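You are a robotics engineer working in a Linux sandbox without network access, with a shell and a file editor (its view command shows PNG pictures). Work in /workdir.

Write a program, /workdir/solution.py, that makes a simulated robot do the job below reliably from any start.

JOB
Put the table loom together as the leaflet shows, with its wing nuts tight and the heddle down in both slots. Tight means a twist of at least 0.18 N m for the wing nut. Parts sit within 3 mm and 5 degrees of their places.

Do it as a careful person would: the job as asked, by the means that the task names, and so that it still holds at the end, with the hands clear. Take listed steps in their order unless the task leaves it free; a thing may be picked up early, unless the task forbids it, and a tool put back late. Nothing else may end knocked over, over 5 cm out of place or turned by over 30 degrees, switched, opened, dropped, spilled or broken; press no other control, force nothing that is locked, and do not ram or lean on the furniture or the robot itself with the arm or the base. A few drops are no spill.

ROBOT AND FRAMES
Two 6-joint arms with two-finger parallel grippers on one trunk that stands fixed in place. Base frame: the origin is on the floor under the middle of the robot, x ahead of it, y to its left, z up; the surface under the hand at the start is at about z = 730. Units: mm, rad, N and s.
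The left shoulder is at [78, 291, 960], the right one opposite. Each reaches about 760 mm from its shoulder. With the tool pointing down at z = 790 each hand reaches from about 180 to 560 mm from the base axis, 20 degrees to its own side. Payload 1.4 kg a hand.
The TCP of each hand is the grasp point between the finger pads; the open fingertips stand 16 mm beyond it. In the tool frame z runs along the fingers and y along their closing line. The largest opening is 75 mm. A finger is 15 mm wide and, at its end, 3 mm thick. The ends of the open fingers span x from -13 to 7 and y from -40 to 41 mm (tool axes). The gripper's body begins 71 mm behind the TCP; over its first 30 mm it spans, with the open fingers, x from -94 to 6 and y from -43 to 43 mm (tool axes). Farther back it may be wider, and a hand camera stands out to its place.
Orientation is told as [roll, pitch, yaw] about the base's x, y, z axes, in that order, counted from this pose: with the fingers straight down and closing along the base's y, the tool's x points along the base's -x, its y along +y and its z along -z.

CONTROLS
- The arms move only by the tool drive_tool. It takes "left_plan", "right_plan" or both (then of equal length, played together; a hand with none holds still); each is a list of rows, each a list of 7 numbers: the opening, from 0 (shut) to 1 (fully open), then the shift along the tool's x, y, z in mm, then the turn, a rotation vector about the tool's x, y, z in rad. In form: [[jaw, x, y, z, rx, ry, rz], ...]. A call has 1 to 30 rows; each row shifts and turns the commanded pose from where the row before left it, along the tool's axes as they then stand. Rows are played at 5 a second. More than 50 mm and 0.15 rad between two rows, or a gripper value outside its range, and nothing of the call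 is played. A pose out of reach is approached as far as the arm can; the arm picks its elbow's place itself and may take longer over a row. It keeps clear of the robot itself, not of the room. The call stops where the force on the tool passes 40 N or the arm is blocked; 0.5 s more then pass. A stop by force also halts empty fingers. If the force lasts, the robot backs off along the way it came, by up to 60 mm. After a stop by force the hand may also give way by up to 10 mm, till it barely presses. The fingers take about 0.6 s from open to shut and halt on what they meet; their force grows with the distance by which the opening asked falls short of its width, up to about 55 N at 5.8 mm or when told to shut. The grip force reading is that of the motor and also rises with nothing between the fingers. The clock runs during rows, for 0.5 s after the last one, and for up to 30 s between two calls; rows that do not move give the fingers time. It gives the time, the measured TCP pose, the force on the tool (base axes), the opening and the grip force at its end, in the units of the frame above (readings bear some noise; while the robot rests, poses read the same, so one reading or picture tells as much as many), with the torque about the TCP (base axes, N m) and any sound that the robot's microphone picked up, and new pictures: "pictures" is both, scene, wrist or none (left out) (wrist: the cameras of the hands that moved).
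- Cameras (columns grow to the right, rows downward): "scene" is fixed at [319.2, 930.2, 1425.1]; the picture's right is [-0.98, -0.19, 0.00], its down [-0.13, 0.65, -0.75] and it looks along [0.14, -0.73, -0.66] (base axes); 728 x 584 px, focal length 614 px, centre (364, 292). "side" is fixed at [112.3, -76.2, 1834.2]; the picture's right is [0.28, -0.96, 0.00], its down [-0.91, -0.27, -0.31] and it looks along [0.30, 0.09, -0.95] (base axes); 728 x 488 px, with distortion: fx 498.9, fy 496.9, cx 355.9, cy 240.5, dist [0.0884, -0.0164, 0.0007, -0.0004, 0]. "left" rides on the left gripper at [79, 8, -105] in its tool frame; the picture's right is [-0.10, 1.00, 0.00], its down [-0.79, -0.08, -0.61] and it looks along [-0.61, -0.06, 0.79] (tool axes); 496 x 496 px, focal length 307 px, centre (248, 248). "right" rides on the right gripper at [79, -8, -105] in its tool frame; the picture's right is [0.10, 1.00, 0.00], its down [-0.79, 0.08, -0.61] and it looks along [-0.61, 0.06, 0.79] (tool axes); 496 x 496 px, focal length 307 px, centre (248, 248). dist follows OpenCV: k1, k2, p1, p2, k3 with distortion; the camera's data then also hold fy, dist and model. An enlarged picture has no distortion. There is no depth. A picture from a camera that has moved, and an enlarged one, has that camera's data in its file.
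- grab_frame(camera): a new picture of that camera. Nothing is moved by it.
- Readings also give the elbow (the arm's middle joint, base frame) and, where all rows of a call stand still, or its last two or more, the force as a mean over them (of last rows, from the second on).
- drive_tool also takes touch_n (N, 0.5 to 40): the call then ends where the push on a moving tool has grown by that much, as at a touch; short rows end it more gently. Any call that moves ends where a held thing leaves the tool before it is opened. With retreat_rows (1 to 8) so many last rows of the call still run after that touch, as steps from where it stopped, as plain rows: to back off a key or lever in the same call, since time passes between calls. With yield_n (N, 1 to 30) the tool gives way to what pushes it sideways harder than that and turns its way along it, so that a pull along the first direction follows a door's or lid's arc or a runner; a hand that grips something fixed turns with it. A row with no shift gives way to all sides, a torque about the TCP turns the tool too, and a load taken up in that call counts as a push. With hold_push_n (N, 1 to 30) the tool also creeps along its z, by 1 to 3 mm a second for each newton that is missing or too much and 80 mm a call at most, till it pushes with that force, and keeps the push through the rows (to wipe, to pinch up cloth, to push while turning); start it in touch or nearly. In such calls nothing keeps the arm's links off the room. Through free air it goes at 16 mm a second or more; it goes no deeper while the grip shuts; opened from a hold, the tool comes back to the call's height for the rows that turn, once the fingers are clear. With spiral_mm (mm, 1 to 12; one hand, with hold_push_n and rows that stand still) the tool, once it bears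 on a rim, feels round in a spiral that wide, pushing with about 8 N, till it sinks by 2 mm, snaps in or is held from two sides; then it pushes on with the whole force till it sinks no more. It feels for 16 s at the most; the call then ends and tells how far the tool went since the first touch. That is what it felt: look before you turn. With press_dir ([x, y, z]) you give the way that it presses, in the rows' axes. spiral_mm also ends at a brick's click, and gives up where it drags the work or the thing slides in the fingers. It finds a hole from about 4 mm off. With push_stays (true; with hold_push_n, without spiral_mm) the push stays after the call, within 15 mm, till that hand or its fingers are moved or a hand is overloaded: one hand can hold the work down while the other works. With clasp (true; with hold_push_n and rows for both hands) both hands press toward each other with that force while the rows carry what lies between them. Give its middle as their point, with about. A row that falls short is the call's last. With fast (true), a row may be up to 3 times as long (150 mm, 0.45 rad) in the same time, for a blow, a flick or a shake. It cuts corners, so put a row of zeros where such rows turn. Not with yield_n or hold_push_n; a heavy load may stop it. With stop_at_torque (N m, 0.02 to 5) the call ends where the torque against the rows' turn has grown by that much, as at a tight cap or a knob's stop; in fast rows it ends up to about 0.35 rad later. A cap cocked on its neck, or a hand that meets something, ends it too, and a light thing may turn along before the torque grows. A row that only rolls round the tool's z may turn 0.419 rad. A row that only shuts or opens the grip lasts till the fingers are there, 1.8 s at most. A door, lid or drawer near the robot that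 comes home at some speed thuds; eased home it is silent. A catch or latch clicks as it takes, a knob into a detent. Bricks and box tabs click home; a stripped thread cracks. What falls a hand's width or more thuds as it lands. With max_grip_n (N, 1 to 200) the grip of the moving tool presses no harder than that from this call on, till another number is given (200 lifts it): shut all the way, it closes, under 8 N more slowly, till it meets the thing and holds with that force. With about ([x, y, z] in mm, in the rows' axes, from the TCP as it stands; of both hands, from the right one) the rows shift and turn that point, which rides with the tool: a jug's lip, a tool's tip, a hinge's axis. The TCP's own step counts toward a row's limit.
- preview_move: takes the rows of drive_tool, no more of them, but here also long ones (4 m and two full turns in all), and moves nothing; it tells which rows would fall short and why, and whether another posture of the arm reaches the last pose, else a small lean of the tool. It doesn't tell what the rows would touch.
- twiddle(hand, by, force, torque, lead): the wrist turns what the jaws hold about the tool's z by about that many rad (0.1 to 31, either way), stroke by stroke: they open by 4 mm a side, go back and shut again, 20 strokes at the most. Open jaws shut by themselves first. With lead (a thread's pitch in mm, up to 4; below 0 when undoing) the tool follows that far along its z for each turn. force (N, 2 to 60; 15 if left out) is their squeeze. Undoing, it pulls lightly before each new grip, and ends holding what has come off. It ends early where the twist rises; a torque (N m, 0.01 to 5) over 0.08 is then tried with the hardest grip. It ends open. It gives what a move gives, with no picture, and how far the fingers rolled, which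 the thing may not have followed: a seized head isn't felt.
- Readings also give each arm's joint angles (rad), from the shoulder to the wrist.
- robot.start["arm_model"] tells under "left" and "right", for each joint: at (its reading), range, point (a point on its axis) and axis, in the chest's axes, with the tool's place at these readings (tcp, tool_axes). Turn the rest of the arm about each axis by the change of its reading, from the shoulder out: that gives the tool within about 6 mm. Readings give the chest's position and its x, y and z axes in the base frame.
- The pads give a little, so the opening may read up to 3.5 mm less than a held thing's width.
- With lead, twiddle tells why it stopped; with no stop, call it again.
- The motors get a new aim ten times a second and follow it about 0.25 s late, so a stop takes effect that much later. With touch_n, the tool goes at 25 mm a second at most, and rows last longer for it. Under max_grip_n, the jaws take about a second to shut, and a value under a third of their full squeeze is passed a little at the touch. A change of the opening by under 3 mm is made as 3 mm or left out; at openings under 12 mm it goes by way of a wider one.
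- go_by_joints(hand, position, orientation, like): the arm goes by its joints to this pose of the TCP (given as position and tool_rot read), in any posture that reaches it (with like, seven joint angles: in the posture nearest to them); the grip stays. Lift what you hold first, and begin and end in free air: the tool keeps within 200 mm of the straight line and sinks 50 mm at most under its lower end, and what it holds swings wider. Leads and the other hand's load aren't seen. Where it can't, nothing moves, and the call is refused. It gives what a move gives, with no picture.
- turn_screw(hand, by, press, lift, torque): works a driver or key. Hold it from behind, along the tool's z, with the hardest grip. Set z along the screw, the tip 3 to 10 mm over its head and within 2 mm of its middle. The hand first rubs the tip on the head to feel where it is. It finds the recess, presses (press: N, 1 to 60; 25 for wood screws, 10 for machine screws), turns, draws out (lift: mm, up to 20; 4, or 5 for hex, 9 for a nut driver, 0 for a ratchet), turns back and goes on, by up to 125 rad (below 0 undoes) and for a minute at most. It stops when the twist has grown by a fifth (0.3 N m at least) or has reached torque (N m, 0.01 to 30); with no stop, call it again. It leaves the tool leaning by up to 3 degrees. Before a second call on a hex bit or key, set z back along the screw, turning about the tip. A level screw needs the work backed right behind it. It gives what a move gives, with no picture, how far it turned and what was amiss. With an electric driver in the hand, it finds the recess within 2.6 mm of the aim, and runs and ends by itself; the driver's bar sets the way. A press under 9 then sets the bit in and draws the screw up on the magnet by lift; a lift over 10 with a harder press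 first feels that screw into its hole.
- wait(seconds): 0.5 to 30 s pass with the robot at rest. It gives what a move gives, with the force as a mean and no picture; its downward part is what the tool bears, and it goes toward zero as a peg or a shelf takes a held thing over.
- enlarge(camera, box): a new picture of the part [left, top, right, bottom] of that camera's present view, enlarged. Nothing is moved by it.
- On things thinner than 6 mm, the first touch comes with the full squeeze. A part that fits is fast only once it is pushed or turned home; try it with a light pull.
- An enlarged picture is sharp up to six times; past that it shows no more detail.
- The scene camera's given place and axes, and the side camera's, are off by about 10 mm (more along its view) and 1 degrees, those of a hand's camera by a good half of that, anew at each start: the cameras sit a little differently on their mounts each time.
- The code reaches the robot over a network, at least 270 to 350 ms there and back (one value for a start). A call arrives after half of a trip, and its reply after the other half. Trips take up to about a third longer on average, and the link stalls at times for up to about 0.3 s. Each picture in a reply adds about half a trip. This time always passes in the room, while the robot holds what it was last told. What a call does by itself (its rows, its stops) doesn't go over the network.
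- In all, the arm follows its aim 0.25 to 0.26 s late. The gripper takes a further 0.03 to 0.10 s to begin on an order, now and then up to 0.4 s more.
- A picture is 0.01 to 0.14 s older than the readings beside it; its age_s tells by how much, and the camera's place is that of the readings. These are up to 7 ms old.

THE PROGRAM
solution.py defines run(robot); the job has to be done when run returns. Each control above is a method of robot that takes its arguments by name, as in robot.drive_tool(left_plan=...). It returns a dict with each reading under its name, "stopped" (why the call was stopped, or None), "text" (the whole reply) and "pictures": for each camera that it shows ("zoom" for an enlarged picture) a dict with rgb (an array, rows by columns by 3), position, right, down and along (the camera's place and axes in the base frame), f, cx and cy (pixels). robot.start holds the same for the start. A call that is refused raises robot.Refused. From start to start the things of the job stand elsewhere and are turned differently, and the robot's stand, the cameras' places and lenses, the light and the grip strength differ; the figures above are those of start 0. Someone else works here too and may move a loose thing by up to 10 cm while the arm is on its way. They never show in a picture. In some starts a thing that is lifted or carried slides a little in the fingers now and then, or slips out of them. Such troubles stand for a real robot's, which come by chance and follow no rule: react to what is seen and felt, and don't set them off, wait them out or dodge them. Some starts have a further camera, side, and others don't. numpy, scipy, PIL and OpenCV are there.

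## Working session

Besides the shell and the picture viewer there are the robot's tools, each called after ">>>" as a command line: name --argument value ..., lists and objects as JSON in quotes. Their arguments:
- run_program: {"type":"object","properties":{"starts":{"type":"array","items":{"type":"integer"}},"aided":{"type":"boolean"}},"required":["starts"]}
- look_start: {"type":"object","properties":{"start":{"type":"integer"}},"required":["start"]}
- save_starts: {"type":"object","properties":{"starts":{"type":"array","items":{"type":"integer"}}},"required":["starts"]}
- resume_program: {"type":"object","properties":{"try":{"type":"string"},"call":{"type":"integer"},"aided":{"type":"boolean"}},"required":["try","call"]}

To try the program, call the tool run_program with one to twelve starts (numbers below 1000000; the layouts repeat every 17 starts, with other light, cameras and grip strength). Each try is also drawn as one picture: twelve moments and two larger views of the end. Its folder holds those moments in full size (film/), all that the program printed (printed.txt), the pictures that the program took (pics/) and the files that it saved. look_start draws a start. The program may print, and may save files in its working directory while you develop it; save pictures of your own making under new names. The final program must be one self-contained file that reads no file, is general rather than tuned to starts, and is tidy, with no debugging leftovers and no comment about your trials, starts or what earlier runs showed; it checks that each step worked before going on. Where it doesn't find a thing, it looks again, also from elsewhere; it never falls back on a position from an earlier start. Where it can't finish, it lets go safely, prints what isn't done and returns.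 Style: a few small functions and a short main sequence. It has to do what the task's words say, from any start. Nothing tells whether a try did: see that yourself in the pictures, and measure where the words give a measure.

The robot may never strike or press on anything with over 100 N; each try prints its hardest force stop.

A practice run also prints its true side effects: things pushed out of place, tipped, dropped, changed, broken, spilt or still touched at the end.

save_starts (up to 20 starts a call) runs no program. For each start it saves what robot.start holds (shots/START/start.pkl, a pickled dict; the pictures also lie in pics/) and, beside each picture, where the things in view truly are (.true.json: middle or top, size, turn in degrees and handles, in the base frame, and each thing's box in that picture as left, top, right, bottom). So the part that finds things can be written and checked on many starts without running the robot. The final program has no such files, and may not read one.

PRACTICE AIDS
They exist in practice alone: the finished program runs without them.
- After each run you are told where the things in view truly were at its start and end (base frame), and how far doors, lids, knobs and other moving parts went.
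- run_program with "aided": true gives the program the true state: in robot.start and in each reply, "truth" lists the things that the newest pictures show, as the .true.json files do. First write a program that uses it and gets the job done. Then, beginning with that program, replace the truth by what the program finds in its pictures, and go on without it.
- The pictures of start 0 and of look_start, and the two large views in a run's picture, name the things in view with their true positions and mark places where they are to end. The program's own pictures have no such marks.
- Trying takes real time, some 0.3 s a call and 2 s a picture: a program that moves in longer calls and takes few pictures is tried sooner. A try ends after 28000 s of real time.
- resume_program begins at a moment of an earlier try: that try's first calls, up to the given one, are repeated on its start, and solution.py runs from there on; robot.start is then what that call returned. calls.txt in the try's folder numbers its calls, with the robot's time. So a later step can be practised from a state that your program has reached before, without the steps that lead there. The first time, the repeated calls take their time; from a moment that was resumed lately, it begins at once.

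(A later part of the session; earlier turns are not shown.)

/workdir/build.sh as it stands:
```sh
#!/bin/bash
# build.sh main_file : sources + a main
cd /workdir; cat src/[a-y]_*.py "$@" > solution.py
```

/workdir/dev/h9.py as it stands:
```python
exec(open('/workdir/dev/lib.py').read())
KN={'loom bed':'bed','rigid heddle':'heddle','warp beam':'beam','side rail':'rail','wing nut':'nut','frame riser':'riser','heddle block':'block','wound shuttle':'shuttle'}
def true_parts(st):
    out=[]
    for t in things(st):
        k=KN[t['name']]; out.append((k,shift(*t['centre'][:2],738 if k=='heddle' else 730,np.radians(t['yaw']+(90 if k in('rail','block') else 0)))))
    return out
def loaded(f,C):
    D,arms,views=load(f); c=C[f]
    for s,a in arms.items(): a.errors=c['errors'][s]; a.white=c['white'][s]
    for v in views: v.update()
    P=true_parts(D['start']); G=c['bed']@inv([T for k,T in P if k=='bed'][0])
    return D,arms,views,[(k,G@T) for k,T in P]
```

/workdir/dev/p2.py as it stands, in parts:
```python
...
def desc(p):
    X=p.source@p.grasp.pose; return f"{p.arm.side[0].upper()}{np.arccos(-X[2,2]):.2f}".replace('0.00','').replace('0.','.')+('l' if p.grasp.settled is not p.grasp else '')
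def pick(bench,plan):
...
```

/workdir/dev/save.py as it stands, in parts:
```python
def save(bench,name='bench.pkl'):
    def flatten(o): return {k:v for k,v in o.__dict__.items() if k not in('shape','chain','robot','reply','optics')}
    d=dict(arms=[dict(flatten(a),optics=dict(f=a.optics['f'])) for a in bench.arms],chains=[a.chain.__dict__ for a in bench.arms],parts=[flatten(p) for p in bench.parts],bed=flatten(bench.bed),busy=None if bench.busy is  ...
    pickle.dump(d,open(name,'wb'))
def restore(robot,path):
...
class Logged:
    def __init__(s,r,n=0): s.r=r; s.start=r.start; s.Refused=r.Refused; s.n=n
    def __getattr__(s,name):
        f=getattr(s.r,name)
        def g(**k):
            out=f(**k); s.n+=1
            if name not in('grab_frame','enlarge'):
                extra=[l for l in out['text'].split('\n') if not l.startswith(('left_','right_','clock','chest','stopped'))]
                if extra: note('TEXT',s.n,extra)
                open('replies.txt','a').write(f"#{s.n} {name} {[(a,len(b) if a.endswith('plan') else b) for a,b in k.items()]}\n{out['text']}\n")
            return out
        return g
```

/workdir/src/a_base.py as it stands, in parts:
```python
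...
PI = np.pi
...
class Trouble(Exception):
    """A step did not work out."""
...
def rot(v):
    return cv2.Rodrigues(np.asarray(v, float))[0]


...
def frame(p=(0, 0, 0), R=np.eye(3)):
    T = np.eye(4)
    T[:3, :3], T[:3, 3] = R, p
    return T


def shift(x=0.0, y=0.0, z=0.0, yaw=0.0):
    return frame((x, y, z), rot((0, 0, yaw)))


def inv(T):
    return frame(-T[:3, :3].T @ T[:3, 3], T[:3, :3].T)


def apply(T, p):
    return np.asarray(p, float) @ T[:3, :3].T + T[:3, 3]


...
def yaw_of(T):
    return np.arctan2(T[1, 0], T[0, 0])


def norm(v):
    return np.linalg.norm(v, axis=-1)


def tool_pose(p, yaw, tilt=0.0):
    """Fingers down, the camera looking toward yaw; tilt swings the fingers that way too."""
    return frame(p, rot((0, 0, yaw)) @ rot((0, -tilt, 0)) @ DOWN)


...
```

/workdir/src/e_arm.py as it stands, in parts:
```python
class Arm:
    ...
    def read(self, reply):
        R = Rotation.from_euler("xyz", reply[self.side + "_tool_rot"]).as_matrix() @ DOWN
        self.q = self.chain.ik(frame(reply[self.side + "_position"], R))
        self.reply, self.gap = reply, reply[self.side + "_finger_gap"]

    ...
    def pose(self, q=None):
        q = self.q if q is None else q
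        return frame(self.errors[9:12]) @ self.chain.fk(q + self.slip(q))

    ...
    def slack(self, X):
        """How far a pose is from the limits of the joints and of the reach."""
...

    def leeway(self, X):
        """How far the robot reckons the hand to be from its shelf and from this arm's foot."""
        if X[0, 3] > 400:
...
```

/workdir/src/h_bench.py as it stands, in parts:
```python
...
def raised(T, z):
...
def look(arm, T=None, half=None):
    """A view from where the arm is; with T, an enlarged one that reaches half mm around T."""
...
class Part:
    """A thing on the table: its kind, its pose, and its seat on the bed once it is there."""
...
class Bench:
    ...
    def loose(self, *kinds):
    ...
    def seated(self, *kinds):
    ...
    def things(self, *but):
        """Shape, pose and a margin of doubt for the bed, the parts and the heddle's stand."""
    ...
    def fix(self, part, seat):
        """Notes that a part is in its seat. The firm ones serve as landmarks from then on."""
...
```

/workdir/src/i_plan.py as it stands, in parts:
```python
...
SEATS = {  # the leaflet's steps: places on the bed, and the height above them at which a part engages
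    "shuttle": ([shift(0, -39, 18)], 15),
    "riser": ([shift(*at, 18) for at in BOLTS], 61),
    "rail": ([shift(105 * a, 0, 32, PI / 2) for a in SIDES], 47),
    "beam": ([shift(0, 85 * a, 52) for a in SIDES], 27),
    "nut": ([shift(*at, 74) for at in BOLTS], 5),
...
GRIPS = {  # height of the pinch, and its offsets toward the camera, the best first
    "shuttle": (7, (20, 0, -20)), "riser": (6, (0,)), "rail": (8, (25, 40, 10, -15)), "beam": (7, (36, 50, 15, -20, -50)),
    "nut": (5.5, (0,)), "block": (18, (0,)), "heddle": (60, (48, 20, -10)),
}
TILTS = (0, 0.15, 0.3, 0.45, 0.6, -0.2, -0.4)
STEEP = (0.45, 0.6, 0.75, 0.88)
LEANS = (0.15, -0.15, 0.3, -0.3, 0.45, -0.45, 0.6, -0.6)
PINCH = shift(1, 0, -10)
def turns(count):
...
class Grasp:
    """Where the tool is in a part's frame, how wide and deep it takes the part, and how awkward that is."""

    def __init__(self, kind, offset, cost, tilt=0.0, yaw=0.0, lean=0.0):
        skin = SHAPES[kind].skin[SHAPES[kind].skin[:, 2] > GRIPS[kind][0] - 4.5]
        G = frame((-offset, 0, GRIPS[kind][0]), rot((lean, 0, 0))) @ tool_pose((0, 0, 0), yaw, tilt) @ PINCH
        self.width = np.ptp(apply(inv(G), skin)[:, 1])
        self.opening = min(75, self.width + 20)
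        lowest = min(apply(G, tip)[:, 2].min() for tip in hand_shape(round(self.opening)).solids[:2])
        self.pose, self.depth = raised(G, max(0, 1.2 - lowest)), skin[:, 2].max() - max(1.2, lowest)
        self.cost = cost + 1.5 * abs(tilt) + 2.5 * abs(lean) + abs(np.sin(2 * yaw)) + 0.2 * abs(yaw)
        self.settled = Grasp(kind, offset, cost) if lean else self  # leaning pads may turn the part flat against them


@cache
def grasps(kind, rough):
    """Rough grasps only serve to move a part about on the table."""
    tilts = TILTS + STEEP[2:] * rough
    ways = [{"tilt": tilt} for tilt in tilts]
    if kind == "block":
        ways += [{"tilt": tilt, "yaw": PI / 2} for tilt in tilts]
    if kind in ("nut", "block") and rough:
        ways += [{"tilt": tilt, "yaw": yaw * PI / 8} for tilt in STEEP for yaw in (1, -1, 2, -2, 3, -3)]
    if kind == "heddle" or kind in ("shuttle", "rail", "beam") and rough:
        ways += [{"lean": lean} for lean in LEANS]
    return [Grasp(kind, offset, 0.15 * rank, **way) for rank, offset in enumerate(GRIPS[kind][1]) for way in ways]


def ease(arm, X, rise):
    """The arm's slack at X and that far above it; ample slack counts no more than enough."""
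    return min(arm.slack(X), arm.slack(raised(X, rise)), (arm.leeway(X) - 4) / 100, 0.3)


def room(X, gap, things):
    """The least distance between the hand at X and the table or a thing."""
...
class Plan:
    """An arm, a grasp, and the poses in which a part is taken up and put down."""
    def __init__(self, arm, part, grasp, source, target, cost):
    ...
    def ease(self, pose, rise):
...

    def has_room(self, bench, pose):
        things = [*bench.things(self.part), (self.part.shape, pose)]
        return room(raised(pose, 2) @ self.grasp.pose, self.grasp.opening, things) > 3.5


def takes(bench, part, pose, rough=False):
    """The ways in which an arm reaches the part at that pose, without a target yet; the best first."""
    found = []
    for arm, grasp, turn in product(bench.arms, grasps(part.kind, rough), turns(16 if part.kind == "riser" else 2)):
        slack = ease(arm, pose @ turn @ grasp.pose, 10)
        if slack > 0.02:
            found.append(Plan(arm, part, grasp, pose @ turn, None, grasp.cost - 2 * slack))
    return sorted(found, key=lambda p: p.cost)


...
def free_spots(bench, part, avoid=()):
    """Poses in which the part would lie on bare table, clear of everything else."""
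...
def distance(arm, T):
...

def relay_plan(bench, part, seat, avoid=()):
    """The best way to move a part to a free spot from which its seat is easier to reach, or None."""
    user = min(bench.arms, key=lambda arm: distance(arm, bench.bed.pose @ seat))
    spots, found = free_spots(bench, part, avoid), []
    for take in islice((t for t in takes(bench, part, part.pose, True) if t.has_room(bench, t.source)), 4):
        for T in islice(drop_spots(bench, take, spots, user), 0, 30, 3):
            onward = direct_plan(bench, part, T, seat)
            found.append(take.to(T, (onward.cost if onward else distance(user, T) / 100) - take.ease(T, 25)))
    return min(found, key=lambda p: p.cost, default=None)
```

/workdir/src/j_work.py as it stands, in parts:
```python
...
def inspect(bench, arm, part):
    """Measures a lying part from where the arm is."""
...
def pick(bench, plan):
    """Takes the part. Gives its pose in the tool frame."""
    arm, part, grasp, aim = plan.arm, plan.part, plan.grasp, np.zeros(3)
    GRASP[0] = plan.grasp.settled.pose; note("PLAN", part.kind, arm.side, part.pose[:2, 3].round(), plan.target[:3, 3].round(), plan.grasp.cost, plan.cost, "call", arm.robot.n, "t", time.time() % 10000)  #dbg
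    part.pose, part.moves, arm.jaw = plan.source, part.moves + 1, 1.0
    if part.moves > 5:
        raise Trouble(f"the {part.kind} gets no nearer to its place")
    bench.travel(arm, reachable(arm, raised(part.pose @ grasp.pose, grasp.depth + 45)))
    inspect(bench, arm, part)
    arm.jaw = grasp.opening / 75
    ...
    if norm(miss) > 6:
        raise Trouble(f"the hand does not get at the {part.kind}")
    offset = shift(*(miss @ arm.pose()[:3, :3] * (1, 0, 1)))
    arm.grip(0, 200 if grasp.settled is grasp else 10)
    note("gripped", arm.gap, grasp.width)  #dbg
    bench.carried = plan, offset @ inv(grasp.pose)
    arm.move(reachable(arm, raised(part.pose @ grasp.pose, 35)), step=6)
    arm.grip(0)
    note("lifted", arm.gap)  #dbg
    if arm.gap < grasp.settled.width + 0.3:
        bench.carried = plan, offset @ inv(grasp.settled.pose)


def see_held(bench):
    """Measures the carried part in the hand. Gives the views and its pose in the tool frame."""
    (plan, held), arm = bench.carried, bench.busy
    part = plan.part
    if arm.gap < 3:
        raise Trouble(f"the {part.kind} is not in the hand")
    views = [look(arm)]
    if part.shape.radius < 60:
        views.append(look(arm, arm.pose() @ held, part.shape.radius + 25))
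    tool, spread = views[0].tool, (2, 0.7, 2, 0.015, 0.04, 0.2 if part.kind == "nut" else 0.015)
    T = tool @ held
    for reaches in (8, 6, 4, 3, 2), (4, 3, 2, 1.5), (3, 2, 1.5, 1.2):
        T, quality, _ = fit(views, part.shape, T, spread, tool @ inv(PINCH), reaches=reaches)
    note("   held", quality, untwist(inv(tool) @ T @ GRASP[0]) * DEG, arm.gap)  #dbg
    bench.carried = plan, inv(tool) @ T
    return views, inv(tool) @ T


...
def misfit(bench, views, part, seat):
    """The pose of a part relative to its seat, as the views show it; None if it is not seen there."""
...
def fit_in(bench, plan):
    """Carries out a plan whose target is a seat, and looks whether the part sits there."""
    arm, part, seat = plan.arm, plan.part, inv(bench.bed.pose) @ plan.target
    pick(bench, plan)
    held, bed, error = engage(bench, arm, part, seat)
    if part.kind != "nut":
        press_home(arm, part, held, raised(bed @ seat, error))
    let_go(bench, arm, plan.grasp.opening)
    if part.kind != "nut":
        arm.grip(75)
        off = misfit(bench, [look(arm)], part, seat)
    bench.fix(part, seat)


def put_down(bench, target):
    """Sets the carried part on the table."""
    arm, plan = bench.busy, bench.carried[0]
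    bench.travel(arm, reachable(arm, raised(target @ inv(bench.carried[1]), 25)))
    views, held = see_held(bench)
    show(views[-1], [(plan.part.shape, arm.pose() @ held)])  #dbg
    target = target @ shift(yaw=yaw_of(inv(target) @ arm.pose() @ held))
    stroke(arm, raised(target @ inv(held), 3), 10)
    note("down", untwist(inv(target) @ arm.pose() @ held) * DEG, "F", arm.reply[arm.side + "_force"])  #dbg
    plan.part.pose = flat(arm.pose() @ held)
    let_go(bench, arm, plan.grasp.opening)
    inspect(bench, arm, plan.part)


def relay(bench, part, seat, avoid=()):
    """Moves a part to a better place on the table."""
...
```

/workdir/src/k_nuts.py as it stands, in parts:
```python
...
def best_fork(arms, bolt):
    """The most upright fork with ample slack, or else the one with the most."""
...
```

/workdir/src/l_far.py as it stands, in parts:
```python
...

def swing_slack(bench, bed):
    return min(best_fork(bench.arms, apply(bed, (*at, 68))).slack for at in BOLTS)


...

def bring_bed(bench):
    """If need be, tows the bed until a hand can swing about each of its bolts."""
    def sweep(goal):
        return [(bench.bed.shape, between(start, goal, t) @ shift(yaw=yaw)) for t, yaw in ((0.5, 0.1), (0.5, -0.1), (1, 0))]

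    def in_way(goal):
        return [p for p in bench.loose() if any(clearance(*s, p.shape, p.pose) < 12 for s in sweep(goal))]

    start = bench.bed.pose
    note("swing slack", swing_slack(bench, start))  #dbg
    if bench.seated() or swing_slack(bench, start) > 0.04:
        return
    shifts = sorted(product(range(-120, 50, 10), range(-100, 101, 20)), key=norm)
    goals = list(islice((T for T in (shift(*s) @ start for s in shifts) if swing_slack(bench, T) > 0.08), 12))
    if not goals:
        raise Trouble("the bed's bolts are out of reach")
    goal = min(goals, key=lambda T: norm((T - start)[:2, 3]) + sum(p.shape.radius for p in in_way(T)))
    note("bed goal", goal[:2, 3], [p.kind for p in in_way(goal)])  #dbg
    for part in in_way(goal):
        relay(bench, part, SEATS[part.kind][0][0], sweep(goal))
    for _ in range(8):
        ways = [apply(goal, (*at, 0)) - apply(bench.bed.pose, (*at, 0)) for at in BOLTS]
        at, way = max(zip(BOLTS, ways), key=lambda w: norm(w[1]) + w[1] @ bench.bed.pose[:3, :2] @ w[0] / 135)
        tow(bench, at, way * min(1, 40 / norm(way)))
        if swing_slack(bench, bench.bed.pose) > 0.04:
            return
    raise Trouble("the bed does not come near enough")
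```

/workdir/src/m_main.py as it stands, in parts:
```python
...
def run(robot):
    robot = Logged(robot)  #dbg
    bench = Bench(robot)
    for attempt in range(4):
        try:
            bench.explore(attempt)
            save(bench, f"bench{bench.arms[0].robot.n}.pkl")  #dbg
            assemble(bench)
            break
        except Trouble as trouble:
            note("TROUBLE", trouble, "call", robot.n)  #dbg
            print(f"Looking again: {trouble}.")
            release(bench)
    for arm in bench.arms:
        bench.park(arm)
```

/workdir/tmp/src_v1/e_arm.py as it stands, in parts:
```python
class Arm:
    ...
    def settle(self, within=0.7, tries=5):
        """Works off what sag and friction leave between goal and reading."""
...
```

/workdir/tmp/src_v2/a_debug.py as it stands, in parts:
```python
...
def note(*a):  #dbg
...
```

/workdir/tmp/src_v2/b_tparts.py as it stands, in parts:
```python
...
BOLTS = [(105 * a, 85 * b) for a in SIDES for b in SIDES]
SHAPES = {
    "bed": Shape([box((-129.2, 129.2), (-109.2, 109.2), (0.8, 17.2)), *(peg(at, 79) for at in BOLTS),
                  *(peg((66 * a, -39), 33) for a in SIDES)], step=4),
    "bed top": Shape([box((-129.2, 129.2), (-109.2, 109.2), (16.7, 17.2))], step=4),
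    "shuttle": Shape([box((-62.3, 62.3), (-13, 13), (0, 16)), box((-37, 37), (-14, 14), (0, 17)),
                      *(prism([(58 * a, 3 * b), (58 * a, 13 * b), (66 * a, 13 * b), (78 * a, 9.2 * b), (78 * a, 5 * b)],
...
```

```bash
cd /workdir && python - <<'E'
def sub(p,a,b):
    s=open(p).read(); assert a in s,(p,a); open(p,'w').write(s.replace(a,b))
s=open('src/l_far.py').read()
a=s.index('def swing_slack'); b=s.index('def tow')
s=s[:a]+'''def within_reach(bench, bed, slack):
    """Whether, with the bed at that pose, the long parts can be put in and the nuts turned."""
    def served(kind, seat):
        return any(ease(arm, bed @ seat @ turn @ grasp.pose, SEATS[kind][1] + 14) > slack
                   for grasp, arm, turn in product(grasps(kind, False), bench.arms, turns(2)) if grasp.cost < 1.2)
    return (all(served(kind, seat) for kind in ("beam", "rail", "shuttle") for seat in SEATS[kind][0])
            and all(best_fork(bench.arms, apply(bed, (*at, 68))).slack > slack for at in BOLTS))


'''+s[b:]
s=s.replace('''    note("swing slack", swing_slack(bench, start))  #dbg
''','')
s=s.replace("swing_slack(bench, start) > 0.04","within_reach(bench, start, 0.07)").replace("swing_slack(bench, T) > 0.08","within_reach(bench, T, 0.13)").replace("swing_slack(bench, bench.bed.pose) > 0.04","within_reach(bench, bench.bed.pose, 0.08)")
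s=s.replace("), 12))","), 8))")
open('src/l_far.py','w').write(s)
s=open('src/i_plan.py').read()
a=s.index('@cache\ndef grasps'); b=s.index('def ease')
s=s[:a]+'''@cache
def grasps(kind, rough):
    """The grasps of a kind. Rough ones only serve to move a part about on the table."""
    small, rough = SHAPES[kind].radius < 60, rough or kind == "heddle"
    yaws = [0, PI / 2] if kind == "block" else [0]
    if rough and kind in ("nut", "block"):
        yaws += [step * PI / 8 for step in (1, -1, 2, -2, 3, -3)]
    ways = product(GRIPS[kind][1], TILTS + STEEP * rough, yaws, (0, *LEANS[:4 if small else None] * rough))
    return [Grasp(kind, *way) for way in ways]


'''+s[b:]
s=s.replace('STEEP = (0.45, 0.6, 0.75, 0.88)','STEEP = (0.75, 0.88)').replace('"heddle": (60, (48, 20, -10))','"heddle": (60, (48, 65, 20))')
s=s.replace('def __init__(self, kind, offset, cost, tilt=0.0, yaw=0.0, lean=0.0):','def __init__(self, kind, offset, tilt, yaw, lean):')
s=s.replace('''G = frame((-offset, 0, GRIPS[kind][0]), rot((lean, 0, 0))) @ tool_pose((0, 0, 0), yaw, tilt) @ PINCH''','''G = shift(-offset, 0, GRIPS[kind][0], yaw) @ frame(R=rot((lean, 0, 0))) @ tool_pose((0, 0, 0), 0, tilt) @ PINCH''')
s=s.replace('''self.cost = cost + 1.5 * abs(tilt) + 2.5 * abs(lean) + abs(np.sin(2 * yaw)) + 0.2 * abs(yaw)''','''self.cost = 0.15 * GRIPS[kind][1].index(offset) + 1.5 * abs(tilt) + 6 * abs(lean) + abs(np.sin(2 * yaw)) + 0.2 * abs(yaw)''')
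s=s.replace('Grasp(kind, offset, cost) if lean','Grasp(kind, offset, tilt, yaw, 0) if lean')
s=s.replace('''        slack = ease(arm, pose @ turn @ grasp.pose, 10)
        if slack > 0.02:''','''        slack = ease(arm, pose @ turn @ grasp.pose, 10) if distance(arm, pose) < 800 else 0
        if slack > 0.02:''')
s=s.replace('''    return min(arm.slack(X), arm.slack(raised(X, rise)), (arm.leeway(X) - 4) / 100, 0.3)''','''    slack = arm.slack(X)
    return slack if slack < 0 else min(slack, arm.slack(raised(X, rise)), (arm.leeway(X) - 4) / 100, 0.3)''')
open('src/i_plan.py','w').write(s)
sub('dev/p2.py',"('l' if p.grasp.settled is not p.grasp else '')","(f'l{np.arcsin(abs(X[2,1])):.2f}' if p.grasp.settled is not p.grasp else '')")
E
(TL=500 python dev/p2.py 0 1 2 3 4 5 6 7 8 > tmp/o1.txt 2>&1 &); TL=500 python dev/p2.py 9 10 11 12 13 14 15 16 > tmp/o2.txt 2>&1; sleep 15; cat tmp/o1.txt tmp/o2.txt | sed 's/ ~0.[23].//g' | cut -c1-700
```

```text
0 shR.60 riL riR riL riL.30 raL.30 raL.60 beL beL.15 nuR [nuR.75>320,20] nuL [nuR.88>320,20] nuL ~0.17 [RAKE nut [ 755. -104.] 722] [nuR.88>320,20] nuL ~0.18 blL.15 blR.45 heL.60 24 s
1 shR riR riL riL riR raL raL.20 beL beL nuR ~0.12 nuR nuR.45 ~0.18 nuR.60 blR blR.60 heL 6 s
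2 [TOW 30,0] [346. 178.] -8 [shR.15l0.15>300,-140] shL riL riR riL riR.45 raL raL.20 beL beL nuR nuL.20 ~0.16 nuL.60 nuR.40 blL blL heL 17 s
3 shR.45 riR riR riL.45 riR.60 raL.20 raL beL beL nuR nuR nuL.15 nuR.60 blL [blL.47l0.15>420,400] blL heL.60 9 s
4 shR.45 riL riR riL.45 riR.60 raL raL.45 beL beL nuR nuL nuR.60 nuL.60 blL blR.60 heL.15l0.15 7 s
5 [shR.15l0.15>360,-520] shR riR riL riR riL.60 raL raL.60 beL [beL.15>440,300] beL.40 nuR nuR nuR.60 [nuR.43l0.15>320,-40] nuL.45 blR blR.60 heL.89l0.15 26 s
6 shR.15 riR riR.45 riR.45 riL.60 raL raL.60 beL [beL.30l0.30>320,40] beR.60 nuR nuR.45 nuL.45 nuR.60 blR.15 blL.60 heR.88 15 s
7 shR riR riR riL riR.20 raL.20 raL beL beL nuR nuR nuR.45 [nuR.88>360,280] nuL blR blL.30 heL.30 12 s
8 shR riR riR riR.20 riR.60 raL.20 raL.20 beL beL nuR ~0.14 nuR.15 nuR.30 ~0.14 nuL blR [blR.88>320,-120] blL heL 12 s
9 [TOW -20,0] [431. 121.] 110 [shR.36l0.30>340,-280] shL.60 riR riL.30 riR.45 [riR.88>320,-80] riL.45 raL raL.15 beL beL nuR nuL.15 nuR.45 nuR.60 ~0.18 blR.30 blL.45 heL.89l0.15 23 s
10 [shR.15l0.15>500,-100] shR.30 riR riL riR.45 riR.60 raL raL beL beL nuR nuL.45 nuR.45 [nuL.54l0.30>360,520] nuL ~0.18 blL.15 [blR.88>280,-20] blL.15 heL.21l0.15 20 s
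11 shR.45 riR riR riR riL.60 raL raL.60 beL [beL>400,220] beR.60 nuR nuR ~0.17 nuR nuR.60 ~0.14 blR [blR.45>340,180] blL.15 heR.92l0.30 26 s
12 [shR.88>320,160] shL riR riL.60 riR.60 riL.60 raL raL.30 beL beL.20 nuR nuL.15 nuL.45 [nuR.45>320,100] nuL.60 ~0.07 blL blR.45 heL.30l0.30 23 s
13 [riL>400,460] [nuR>360,-80] [TOW -40,0] [495.  88.] -99 [TOW -40,2] [468.  99.] -93 [shR.30l0.30>400,-380] shR.30 riR riL riR.45 [RAKE riser [ 793. -232.] 736] [riR.88>400,-120] riL.45 raL raL.60 beL beL.60 nuR nuL nuR.45 ~0.17 nuL.30 blR.15 [blR.15>380,-100] blL heL.66l0.60 32 s
14 shR.15 riR riR riR.45 riL.60 raL raL.60 beL beL.60 nuR nuL nuR.45 [nuR.88>380,240] nuL blR blR.60 heL.89l0.15 15 s
15 shR riR riL riR riR.45 raL.20 raL beL beL nuR nuR nuL nuR.45 blR [RAKE block [222. -25.] 319] [blR.20>260,-100] blL heL 13 s
16 shR riR riR riL riR.40 raL [raL.20>400,420] [raL>400,420] [raL>400,420] [raL>400,420] [raL>400,420] TROUBLE loop 47 s
```

```bash
cd /workdir && cat > dev/r3.py <<'E'
exec(open('/workdir/dev/h9.py').read()); exec(open('/workdir/dev/save.py').read()); import layouts
b=restore(None,'/workdir/tmp/b16.pkl'); p=b.loose('rail')[0]
for seat in SEATS['rail'][0]:
  print((b.bed.pose@seat)[:2,3])
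  for g,arm,turn in product(grasps('rail',False),b.arms,turns(2)):
    T=b.bed.pose@seat@turn; e=ease(arm,T@g.pose,61)
    if e>0.05 and T[0,3]<300: print(' ',arm.side,round(g.cost,2),g.pose[:3,3],round(np.arccos(-g.pose[2,2]),2),round(e,2),Plan(arm,p,g,T,T,0).has_room(b,T))
b=restore(None,'/workdir/tmp/b1.pkl'); P=true_parts({'truth':list(layouts.things(15).values())})
for a in b.arms: a.errors[:]=0
b.parts=[Part(k,T) for k,T in P if k=='block']; b.bed.pose=[T for k,T in P if k=='bed'][0]
p=min(b.parts,key=lambda p:p.pose[0,3]); print(p.pose[:2,3],57.3*yaw_of(p.pose))
for t in takes(b,p,p.pose,True)[:8]:
  X=t.source@t.grasp.pose; print(t.arm.side,round(t.cost,2),X[:3,2],X[:3,0],t.grasp.opening,round(room(raised(X,2),t.grasp.opening,b.things(p)),1),round(room(raised(X,2),t.grasp.opening,[(p.shape,p.pose)]),1))
E
python dev/r3.py | sed 's/np.float64//g'
```

```text
[239.61  64.11]
  right 0.0 [-26.   0.  18.] 0.0 0.14 True
  right 0.22 [-27.48   0.    17.74] 0.15 0.14 True
  right 0.45 [-28.91   0.    17.26] 0.3 0.14 True
  right 0.68 [-30.25   0.    16.96] 0.45 0.15 True
  right 0.9 [-31.47   0.    16.61] 0.6 0.16 True
  right 0.3 [-23.99   0.    18.  ] 0.2 0.14 True
  right 0.15 [-41.   0.  18.] 0.0 0.14 True
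  right 0.38 [-42.48   0.    17.74] 0.15 0.14 True
  right 0.6 [-43.91   0.    17.26] 0.3 0.14 True
  right 0.82 [-45.25   0.    16.96] 0.45 0.15 True
  right 1.05 [-46.47   0.    16.61] 0.6 0.16 True
  right 0.45 [-38.99   0.    18.  ] 0.2 0.14 True
  right 0.3 [-11.   0.  18.] 0.0 0.14 True
  right 0.52 [-12.48   0.    17.74] 0.15 0.14 True
  right 0.75 [-13.91   0.    17.26] 0.3 0.14 True
  right 0.98 [-15.25   0.    16.96] 0.45 0.15 True
  right 1.2 [-16.47   0.    16.61] 0.6 0.16 True
  right 0.6 [-8.99  0.   18.  ] 0.2 0.14 True
  right 0.45 [14.  0. 18.] 0.0 0.14 True
  right 0.68 [12.52  0.   17.74] 0.15 0.14 True
  right 0.9 [11.09  0.   17.26] 0.3 0.14 True
  right 1.12 [ 9.75  0.   16.96] 0.45 0.15 True
  right 1.35 [ 8.53  0.   16.61] 0.6 0.16 True
[449.55  68.96]
[222. -25.] 114.0083973987736
left 0.04 [-0.18 -0.08 -0.98] [-0.9 -0.4  0.2] 70.0 -3.3 10.0
right 0.04 [-0.18 -0.08 -0.98] [-0.9 -0.4  0.2] 70.0 -3.3 10.0
left 0.13 [ 0.  0. -1.] [-0.91 -0.41  0.  ] 70.0 8.0 10.0
right 0.13 [ 0.  0. -1.] [-0.91 -0.41  0.  ] 70.0 8.0 10.0
left 0.31 [-0.36 -0.16 -0.92] [-0.84 -0.37  0.39] 70.0 -11.9 10.0
right 0.31 [-0.36 -0.16 -0.92] [-0.84 -0.37  0.39] 70.0 -11.9 10.0
right 0.47 [-0.16  0.36 -0.92] [-0.37  0.84  0.39] 42.0 7.8 10.0
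left 0.47 [-0.16  0.36 -0.92] [-0.37  0.84  0.39] 42.0 7.8 10.0
```

```bash
cd /workdir && python - <<'E'
def sub(p,a,b):
    s=open(p).read(); assert a in s,(p,a); open(p,'w').write(s.replace(a,b))
sub('src/i_plan.py','''def relay_plan(bench, part, seat, avoid=()):
    """The best way to move a part to a free spot from which its seat is easier to reach, or None."""
    user = min(bench.arms, key=lambda arm: distance(arm, bench.bed.pose @ seat))
''','''def service(arm, kind, place):
    """The arm's slack when it puts a part in at that place with the best of the plainer grasps."""
    return max(ease(arm, place @ turn @ grasp.pose, SEATS[kind][1] + 14) - grasp.cost / 20
               for grasp, turn in product(grasps(kind, False), turns(2)) if grasp.cost < 1.2)


def relay_plan(bench, part, seat, avoid=()):
    """The best way to move a part to a free spot from which its seat is easier to reach, or None."""
    place = bench.bed.pose @ seat
    user = max(bench.arms, key=lambda arm: service(arm, part.kind, place) - distance(arm, place) / 1e4)
''')
sub('src/l_far.py','''    def served(kind, seat):
        return any(ease(arm, bed @ seat @ turn @ grasp.pose, SEATS[kind][1] + 14) > slack
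                   for grasp, arm, turn in product(grasps(kind, False), bench.arms, turns(2)) if grasp.cost < 1.2)
    return (all(served(kind, seat) for kind in ("beam", "rail", "shuttle") for seat in SEATS[kind][0])
''','''    places = [(kind, bed @ seat) for kind in ("beam", "rail", "shuttle") for seat in SEATS[kind][0]]
    return (all(any(service(arm, *place) > slack for arm in bench.arms) for place in places)
''')
s=open('src/l_far.py').read()
s+='''def clear_around(bench):
    """Moves away the nuts and blocks that the finished frame would wall in."""
    walls = [(SHAPES[kind], bench.bed.pose @ seat) for kind in ("rail", "beam", "nut") for seat in SEATS[kind][0]]
    for part in bench.loose("nut", "block"):
        if not bench.seated() and norm((part.pose - bench.bed.pose)[:2, 3]) < 250:
            if not any(take.has_room(bench, take.source, walls) for take in takes(bench, part, part.pose)):
                relay(bench, part, SEATS[part.kind][0][0], [(bench.bed.shape, shift(-40) @ bench.bed.pose)])


'''
open('src/l_far.py','w').write(s)
sub('src/i_plan.py','''    def has_room(self, bench, pose):
        things = [*bench.things(self.part), (self.part.shape, pose)]''','''    def has_room(self, bench, pose, more=()):
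        things = [*bench.things(self.part), (self.part.shape, pose), *more]''')
sub('src/m_main.py','''    bring_bed(bench)
''','''    bring_bed(bench)
    clear_around(bench)
''')
sub('src/i_plan.py','''    spots, found = free_spots(bench, part, avoid), []
''','''    spots, found = free_spots(bench, part, avoid) if part.kind != "heddle" else [], []
''')
# the lean is judged by the gap whenever the part is looked at
sub('src/j_work.py','''    note("lifted", arm.gap)  #dbg
    if arm.gap < grasp.settled.width + 0.3:
        bench.carried = plan, offset @ inv(grasp.settled.pose)
''','''    note("lifted", arm.gap)  #dbg
    settle(bench)
''')
sub('src/j_work.py','''def see_held(bench):
    """Measures the carried part in the hand. Gives the views and its pose in the tool frame."""
    (plan, held), arm = bench.carried, bench.busy
    part = plan.part
    if arm.gap < 3:
        raise Trouble(f"the {part.kind} is not in the hand")
''','''def settle(bench):
    """Tells by the finger gap whether the carried part is still there, and whether it has turned flat against the pads."""
    plan, held = bench.carried
    if plan.arm.gap < 3:
        raise Trouble(f"the {plan.part.kind} is not in the hand")
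    if plan.arm.gap < plan.grasp.settled.width + 0.3:
        held = held @ plan.grasp.pose @ inv(plan.grasp.settled.pose)
        plan.grasp, bench.carried = plan.grasp.settled, (plan, held)


def see_held(bench):
    """Measures the carried part in the hand. Gives the views and its pose in the tool frame."""
    settle(bench)
    (plan, held), arm = bench.carried, bench.busy
    part = plan.part
''')
sub('src/j_work.py','''    """Takes the part. Gives its pose in the tool frame."""''','''    """Takes the part and lifts it."""''')
sub('src/j_work.py','''        off = misfit(bench, [look(arm)], part, seat)
    bench.fix(part, seat)
''','''        off = misfit(bench, [look(arm)], part, seat)
    bench.fix(part, seat)
    note("TRUE", arm.robot.near(part.pose))  #dbg
''')
sub('src/j_work.py','''    inspect(bench, arm, plan.part)
''','''    inspect(bench, arm, plan.part)
    note("TRUE", arm.robot.near(plan.part.pose))  #dbg
''')
sub('src/m_main.py','''note("TROUBLE", trouble, "call", robot.n)''','''note("TROUBLE", trouble, "call", robot.n, robot.all())''')
sub('dev/save.py','''            out=f(**k); s.n+=1
''','''            out=f(**k); s.n+=1
            if out.get('truth') and name=='grab_frame': t=out['truth']; s.truth=t['things'] if isinstance(t,dict) else t
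''')
sub('dev/save.py','''    def __getattr__(s,name):''','''    truth=()
    def short(s,t): return f"{t['name'].split()[-1]}{[round(v) for v in t['centre']]} {t['yaw']:.0f}/{t.get('tilt')}"
    def near(s,T): return [s.short(t) for t in s.truth if norm(np.array(t['centre'][:2])-T[:2,3])<20]
    def all(s): return '; '.join(s.short(t) for t in s.truth)
    def __getattr__(s,name):''')
E
(TL=500 python dev/p2.py 1 2 8 10 > tmp/o1.txt 2>&1 &); TL=500 python dev/p2.py 13 15 16 12 9 > tmp/o2.txt 2>&1; sleep 5; cat tmp/o1.txt tmp/o2.txt | sed 's/ ~0.[23].//g' | cut -c1-700
```

```text
1 shR riR riL riL riR raL raL.20 beL beL nuR ~0.12 nuR nuR.45 ~0.18 nuR.60 blR blR.60 heL 7 s
2 [TOW 30,0] [346. 178.] -8 [shR.15l0.15>300,-140] shL riL riR riL riR.45 raL raL.20 beL beL nuR nuL.20 ~0.16 nuL.60 nuR.40 blL blL heL 18 s
8 shR riR riR riR.20 riR.60 raL.20 raL.20 beL beL nuR ~0.14 nuR.15 nuR.30 ~0.14 nuL blR [blR.88>320,-120] blL heL 13 s
10 [shR.15l0.15>500,-100] shR.30 riR riL riR.45 riR.60 raL raL beL beL nuR nuL.45 nuR.45 [nuL.54l0.30>360,520] nuL ~0.18 blL.15 [blR.88>280,-20] blL.15 heL.21l0.15 20 s
13 [riL>400,460] [nuR>360,-80] [TOW -40,0] [495.  88.] -99 [TOW -40,2] [468.  98.] -93 [shR.30l0.30>400,-380] shR.30 riR riL riR.45 [RAKE riser [ 793. -232.] 736] [riR.88>400,-120] riL.45 raL raL.60 beL beL.60 nuR nuL nuR.45 ~0.17 nuL.30 blR.15 [blR.15>380,-100] blL heL.66l0.60 35 s
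15 [blL>460,460] shR riR riL riR riR.45 raL.20 raL beL beL nuR nuR nuL nuR.45 blL blR heL 9 s
16 shR riR riR riL riR.40 raL [raL.20>320,-160] raR.20 beL beL nuR nuR ~0.19 nuR nuR.60 blR blL.45 heL 15 s
12 [nuR.45>320,-140] [shR.88>320,160] shL riR riL.60 riR.60 riL.60 raL raL.30 beL beL.20 nuR nuL nuL.30 nuL.60 ~0.07 blL blR.45 heL.30l0.30 16 s
9 [TOW -20,0] [431. 121.] 110 [shR.36l0.30>340,-280] shL.60 riR riL.30 riR.45 [riR.88>320,-80] riL.45 raL raL.15 beL beL nuR nuL.15 nuR.45 nuR.60 ~0.18 blR.30 blL.45 heL.89l0.15 24 s
```

```bash
cd /workdir && ./build.sh dev/save.py && python -c "import solution"
```

```text
(no output)
```

>>> run_program --starts '[0,13,2,6,10,7]' --aided true

```text
start 0: the program ran to its end; ended at 2562 s after 1108 calls; force stops 0; side effects: none; picture: runs/030_start0/film.png
truly, at the start (base frame, mm): loom bed middle [427.0, 194.0, 770.0], turned -96.0 degrees; frame riser middle [474.0, 21.0, 737.0], turned 82.0 degrees; frame riser middle [318.0, -149.0, 737.0], turned 143.0 degrees; frame riser middle [478.0, -78.0, 737.0], turned -104.0 degrees; frame riser middle [400.0, -36.0, 737.0], turned -21.0 degrees; side rail middle [574.0, 489.0, 746.0], turned -81.0 degrees; side rail middle [568.0, 578.0, 746.0], turned -103.0 degrees; warp beam middle [563.0, 369.0, 741.0], turned -1.0 degrees; warp beam middle [482.0, 424.0, 741.0], turned 4.0 degrees; heddle block middle [411.0, 13.0, 751.0], turned 89.0 degrees; heddle block middle [531.0, -130.0, 751.0], turned -89.0 degrees; rigid heddle middle [634.0, 206.0, 772.0], turned -67.0 degrees; wound shuttle middle [383.0, -288.0, 739.0], turned -173.0 degrees; wing nut middle [619.0, 37.0, 739.0], turned 157.0 degrees; wing nut middle [755.0, -104.0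, 739.0], turned 136.0 degrees; wing nut middle [385.0, -177.0, 739.0], turned -39.0 degrees
truly, at the end (base frame, mm): loom bed middle [425.0, 199.0, 770.0], turned -94.0 degrees; frame riser middle [502.0, 87.0, 757.0], turned 72.0 degrees; frame riser middle [518.0, 297.0, 757.0], turned 0.0 degrees; frame riser middle [333.0, 101.0, 757.0], turned 113.0 degrees; frame riser middle [348.0, 310.0, 757.0], turned 109.0 degrees; side rail middle [418.0, 94.0, 780.0], turned -94.0 degrees; side rail middle [433.0, 304.0, 780.0], turned -94.0 degrees; warp beam middle [509.0, 193.0, 793.0], turned -94.0 degrees; warp beam middle [340.0, 206.0, 793.0], turned -94.0 degrees; heddle block middle [410.0, 13.0, 751.0], turned 88.0 degrees; heddle block middle [531.0, -130.0, 751.0], turned -89.0 degrees; rigid heddle middle [634.0, 206.0, 772.0], turned -67.0 degrees; wound shuttle middle [386.0, 202.0, 759.0], turned -94.0 degrees; wing nut middle [348.0, 310.0, 807.0], turned 109.0 degrees; wing nut middle [739.0, -108.0, 736.0], turned 94.0 degrees; wing nut middle [332.0, 100.0, 807.0], turned -110.0 degrees
[ WARN:0@111.606] global loadsave.cpp:1063 imwrite_ Unsupported depth image for selected encoder is fallbacked to CV_8U.
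Looking again: the nut is not where it was.
Looking again: the arm was stopped on its way.
Looking again: a nut is not found.
Looking again: the nut is not where it was.

start 13: the program ran to its end; ended at 1150 s after 476 calls; force stops 0; side effects: none; picture: runs/030_start13/film.png
truly, at the start (base frame, mm): loom bed middle [522.0, 100.0, 770.0], turned -93.0 degrees; frame riser middle [492.0, -408.0, 737.0], turned 33.0 degrees; frame riser middle [452.0, -360.0, 737.0], turned -83.0 degrees; frame riser middle [373.0, 74.0, 737.0], turned -139.0 degrees; frame riser middle [794.0, -228.0, 737.0], turned 78.0 degrees; side rail middle [518.0, 391.0, 746.0], turned -87.0 degrees; side rail middle [613.0, 474.0, 746.0], turned -98.0 degrees; warp beam middle [558.0, 273.0, 741.0], turned -4.0 degrees; warp beam middle [531.0, 337.0, 741.0], turned -2.0 degrees; heddle block middle [489.0, -256.0, 751.0], turned 114.0 degrees; heddle block middle [504.0, -141.0, 751.0], turned -72.0 degrees; rigid heddle middle [689.0, 73.0, 772.0], turned -91.0 degrees; wound shuttle middle [644.0, -217.0, 739.0], turned -77.0 degrees; wing nut middle [371.0, -29.0, 739.0], turned -86.0 degrees; wing nut middle [442.0, -91.0, 739.0], turned 131.0 degrees; wing nut middle [418.0, -293.0, 739.0], turned -80.0 degrees
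truly, at the end (base frame, mm): loom bed middle [456.0, 102.0, 770.0], turned -92.0 degrees; frame riser middle [368.0, 0.0, 757.0], turned 78.0 degrees; frame riser middle [538.0, -5.0, 757.0], turned -40.0 degrees; frame riser middle [375.0, 210.0, 757.0], turned -130.0 degrees; frame riser middle [398.0, 463.0, 737.0], turned 69.0 degrees; side rail middle [518.0, 391.0, 746.0], turned -87.0 degrees; side rail middle [613.0, 474.0, 746.0], turned -98.0 degrees; warp beam middle [558.0, 273.0, 741.0], turned -4.0 degrees; warp beam middle [531.0, 337.0, 741.0], turned -2.0 degrees; heddle block middle [489.0, -256.0, 751.0], turned 114.0 degrees; heddle block middle [504.0, -141.0, 751.0], turned -72.0 degrees; rigid heddle middle [689.0, 73.0, 772.0], turned -91.0 degrees; wound shuttle middle [417.0, 103.0, 759.0], turned -92.0 degrees; wing nut middle [358.0, -83.0, 739.0], turned -135.0 degrees; wing nut middle [442.0, -91.0, 739.0], turned 131.0 degrees; wing nut middle [418.0, -293.0, 739.0], turned -80.0 degrees
[ WARN:0@118.905] global loadsave.cpp:1063 imwrite_ Unsupported depth image for selected encoder is fallbacked to CV_8U.
Looking again: the shuttle is not in the hand.
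Looking again: the arm was stopped on its way.
Looking again: the hand was stopped on its way down.
Looking again: the hand was stopped on its way down.

start 2: the program ran to its end; ended at 1026 s after 420 calls; force stops 0; side effects: none; picture: runs/030_start2/film.png
truly, at the start (base frame, mm): loom bed middle [322.0, 173.0, 770.0], turned -5.0 degrees; frame riser middle [383.0, -45.0, 737.0], turned -23.0 degrees; frame riser middle [482.0, -211.0, 737.0], turned 137.0 degrees; frame riser middle [402.0, -237.0, 737.0], turned 150.0 degrees; frame riser middle [438.0, 3.0, 737.0], turned -73.0 degrees; side rail middle [307.0, 497.0, 746.0], turned -87.0 degrees; side rail middle [413.0, 589.0, 746.0], turned -63.0 degrees; warp beam middle [358.0, 378.0, 741.0], turned -178.0 degrees; warp beam middle [348.0, 445.0, 741.0], turned 0.0 degrees; heddle block middle [390.0, -130.0, 751.0], turned -165.0 degrees; heddle block middle [308.0, -22.0, 751.0], turned 102.0 degrees; rigid heddle middle [533.0, 147.0, 772.0], turned -101.0 degrees; wound shuttle middle [551.0, -76.0, 739.0], turned -75.0 degrees; wing nut middle [220.0, -15.0, 739.0], turned -149.0 degrees; wing nut middle [204.0, -159.0, 739.0], turned 37.0 degrees; wing nut middle [266.0, -277.0, 739.0], turned -89.0 degrees
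truly, at the end (base frame, mm): loom bed middle [352.0, 180.0, 770.0], turned -8.0 degrees; frame riser middle [467.0, 250.0, 757.0], turned -48.0 degrees; frame riser middle [445.0, 82.0, 757.0], turned 180.0 degrees; frame riser middle [258.0, 279.0, 757.0], turned -9.0 degrees; side rail middle [307.0, 497.0, 746.0], turned -87.0 degrees; side rail middle [323.0, 562.0, 746.0], turned -91.0 degrees; warp beam middle [358.0, 378.0, 741.0], turned -178.0 degrees; warp beam middle [348.0, 445.0, 741.0], turned 0.0 degrees; heddle block middle [390.0, -130.0, 751.0], turned -165.0 degrees; heddle block middle [308.0, -22.0, 751.0], turned 102.0 degrees; rigid heddle middle [533.0, 147.0, 772.0], turned -101.0 degrees; wound shuttle middle [347.0, 141.0, 759.0], turned -8.0 degrees; wing nut middle [220.0, -15.0, 739.0], turned -149.0 degrees; wing nut middle [204.0, -159.0, 739.0], turned 37.0 degrees; wing nut middle [266.0, -277.0, 739.0], turned -89.0 degrees; wing nut middle [227.0, -75.0, 739.0], turned 57.0 degrees
[ WARN:0@101.925] global loadsave.cpp:1063 imwrite_ Unsupported depth image for selected encoder is fallbacked to CV_8U.
Looking again: the riser sticks.
Looking again: the arm was stopped on its way.
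Looking again: the arm was stopped on its way.
Looking again: the rail sticks.

start 6: the program ran to its end; ended at 1046 s after 437 calls; force stops 1, the hardest at 40 N; side effects: tl beam1 on the floor; picture: runs/030_start6/film.png
truly, at the start (base frame, mm): loom bed middle [476.0, 27.0, 770.0], turned -89.0 degrees; frame riser middle [376.0, -371.0, 737.0], turned -86.0 degrees; frame riser middle [642.0, -385.0, 737.0], turned -25.0 degrees; frame riser middle [327.0, -237.0, 737.0], turned -37.0 degrees; frame riser middle [644.0, -197.0, 737.0], turned 145.0 degrees; side rail middle [458.0, 298.0, 746.0], turned 91.0 degrees; side rail middle [442.0, 403.0, 746.0], turned -115.0 degrees; warp beam middle [417.0, 210.0, 741.0], turned -3.0 degrees; warp beam middle [646.0, 341.0, 741.0], turned -85.0 degrees; heddle block middle [366.0, -303.0, 751.0], turned 93.0 degrees; heddle block middle [377.0, -184.0, 751.0], turned -168.0 degrees; rigid heddle middle [672.0, 26.0, 772.0], turned -110.0 degrees; wound shuttle middle [494.0, -203.0, 739.0], turned 171.0 degrees; wing nut middle [610.0, -282.0, 739.0], turned 32.0 degrees; wing nut middle [652.0, -124.0, 739.0], turned 58.0 degrees; wing nut middle [315.0, -126.0, 739.0], turned 132.0 degrees
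truly, at the end (base frame, mm): loom bed middle [454.0, 465.0, 768.0], turned -114.0 degrees; frame riser middle [333.0, 405.0, 757.0], turned -73.0 degrees; frame riser middle [420.0, 595.0, 753.0], turned 3.0 degrees; frame riser middle [575.0, 525.0, 754.0], turned 6.0 degrees; frame riser middle [488.0, 335.0, 759.0], turned 131.0 degrees; side rail middle [429.0, 377.0, 767.0], turned 87.0 degrees; side rail middle [497.0, 560.0, 777.0], turned -115.0 degrees; warp beam middle [430.0, 716.0, 11.0], turned 0.0 degrees; warp beam middle [646.0, 341.0, 741.0], turned -85.0 degrees; heddle block middle [366.0, -303.0, 751.0], turned 93.0 degrees; heddle block middle [377.0, -184.0, 751.0], turned -168.0 degrees; rigid heddle middle [672.0, 26.0, 772.0], turned -110.0 degrees; wound shuttle middle [419.0, 482.0, 757.0], turned -115.0 degrees; wing nut middle [610.0, -282.0, 739.0], turned 32.0 degrees; wing nut middle [652.0, -124.0, 739.0], turned 58.0 degrees; wing nut middle [315.0, -126.0, 739.0], turned 132.0 degrees
[ WARN:0@104.539] global loadsave.cpp:1063 imwrite_ Unsupported depth image for selected encoder is fallbacked to CV_8U.
Looking again: the rail sticks.
Looking again: the arm was stopped on its way.
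Looking again: the rail sticks.
Looking again: the rail sticks.
the hand was stopped on its way down

start 10: the program ran to its end; ended at 1516 s after 640 calls; force stops 1, the hardest at 40 N; side effects: none; picture: runs/030_start10/film.png
truly, at the start (base frame, mm): loom bed middle [420.0, 125.0, 770.0], turned -90.0 degrees; frame riser middle [509.0, -255.0, 737.0], turned 110.0 degrees; frame riser middle [313.0, -268.0, 737.0], turned 156.0 degrees; frame riser middle [266.0, 68.0, 737.0], turned -72.0 degrees; frame riser middle [454.0, -280.0, 737.0], turned -87.0 degrees; side rail middle [405.0, 431.0, 746.0], turned -89.0 degrees; side rail middle [378.0, 486.0, 746.0], turned -92.0 degrees; warp beam middle [409.0, 310.0, 741.0], turned -169.0 degrees; warp beam middle [384.0, 382.0, 741.0], turned 3.0 degrees; heddle block middle [662.0, -15.0, 751.0], turned 159.0 degrees; heddle block middle [306.0, -105.0, 751.0], turned -9.0 degrees; rigid heddle middle [583.0, 121.0, 772.0], turned -91.0 degrees; wound shuttle middle [577.0, -149.0, 739.0], turned -76.0 degrees; wing nut middle [258.0, 163.0, 739.0], turned -18.0 degrees; wing nut middle [669.0, 208.0, 739.0], turned -92.0 degrees; wing nut middle [385.0, -190.0, 739.0], turned 109.0 degrees
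truly, at the end (base frame, mm): loom bed middle [417.0, 125.0, 770.0], turned -89.0 degrees; frame riser middle [333.0, 20.0, 757.0], turned 155.0 degrees; frame riser middle [501.0, 231.0, 757.0], turned -143.0 degrees; frame riser middle [331.0, 229.0, 757.0], turned 15.0 degrees; frame riser middle [503.0, 21.0, 757.0], turned -44.0 degrees; side rail middle [418.0, 20.0, 780.0], turned -90.0 degrees; side rail middle [416.0, 230.0, 780.0], turned -90.0 degrees; warp beam middle [332.0, 124.0, 793.0], turned 91.0 degrees; warp beam middle [501.0, 127.0, 793.0], turned -89.0 degrees; heddle block middle [662.0, -15.0, 751.0], turned 159.0 degrees; heddle block middle [306.0, -105.0, 751.0], turned -9.0 degrees; rigid heddle middle [583.0, 121.0, 772.0], turned -91.0 degrees; wound shuttle middle [378.0, 124.0, 759.0], turned 90.0 degrees; wing nut middle [258.0, 163.0, 739.0], turned -18.0 degrees; wing nut middle [669.0, 208.0, 739.0], turned -92.0 degrees; wing nut middle [333.0, 19.0, 807.0], turned 173.0 degrees
[ WARN:0@109.915] global loadsave.cpp:1063 imwrite_ Unsupported depth image for selected encoder is fallbacked to CV_8U.
Looking again: the rail sticks.
Looking again: the arm was stopped on its way.
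Looking again: the rail sticks.
Looking again: the hand was stopped on its way down.

start 7: the program ran to its end; ended at 1101 s after 452 calls; force stops 0; side effects: none; picture: runs/030_start7/film.png
truly, at the start (base frame, mm): loom bed middle [386.0, 69.0, 770.0], turned -92.0 degrees; frame riser middle [233.0, -81.0, 737.0], turned 20.0 degrees; frame riser middle [241.0, -342.0, 737.0], turned 165.0 degrees; frame riser middle [345.0, -237.0, 737.0], turned -68.0 degrees; frame riser middle [456.0, -203.0, 737.0], turned -109.0 degrees; side rail middle [399.0, 327.0, 746.0], turned 81.0 degrees; side rail middle [379.0, 262.0, 746.0], turned -95.0 degrees; warp beam middle [385.0, 478.0, 741.0], turned -169.0 degrees; warp beam middle [562.0, 331.0, 741.0], turned -82.0 degrees; heddle block middle [379.0, -125.0, 751.0], turned -103.0 degrees; heddle block middle [519.0, -189.0, 751.0], turned -172.0 degrees; rigid heddle middle [543.0, 63.0, 772.0], turned -89.0 degrees; wound shuttle middle [490.0, -324.0, 739.0], turned -130.0 degrees; wing nut middle [612.0, -72.0, 739.0], turned 139.0 degrees; wing nut middle [281.0, -209.0, 739.0], turned -47.0 degrees; wing nut middle [596.0, -183.0, 739.0], turned 62.0 degrees
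truly, at the end (base frame, mm): loom bed middle [386.0, 69.0, 770.0], turned -92.0 degrees; frame riser middle [304.0, 177.0, 757.0], turned 30.0 degrees; frame riser middle [298.0, -33.0, 757.0], turned -16.0 degrees; frame riser middle [468.0, -39.0, 757.0], turned 178.0 degrees; side rail middle [436.0, 322.0, 746.0], turned 44.0 degrees; side rail middle [390.0, 174.0, 780.0], turned -92.0 degrees; warp beam middle [385.0, 478.0, 741.0], turned -169.0 degrees; warp beam middle [562.0, 331.0, 741.0], turned -82.0 degrees; heddle block middle [379.0, -125.0, 751.0], turned -103.0 degrees; heddle block middle [519.0, -189.0, 751.0], turned -172.0 degrees; rigid heddle middle [543.0, 63.0, 772.0], turned -89.0 degrees; wound shuttle middle [347.0, 70.0, 759.0], turned -92.0 degrees; wing nut middle [612.0, -72.0, 739.0], turned 139.0 degrees; wing nut middle [281.0, -209.0, 739.0], turned -47.0 degrees; wing nut middle [596.0, -183.0, 739.0], turned 62.0 degrees; wing nut middle [458.0, -100.0, 739.0], turned 125.0 degrees
[ WARN:0@116.268] global loadsave.cpp:1063 imwrite_ Unsupported depth image for selected encoder is fallbacked to CV_8U.
Looking again: the rail sticks.
Looking again: the arm was stopped on its way.
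Looking again: the rail does not go on.
Looking again: the rail does not go on.
```

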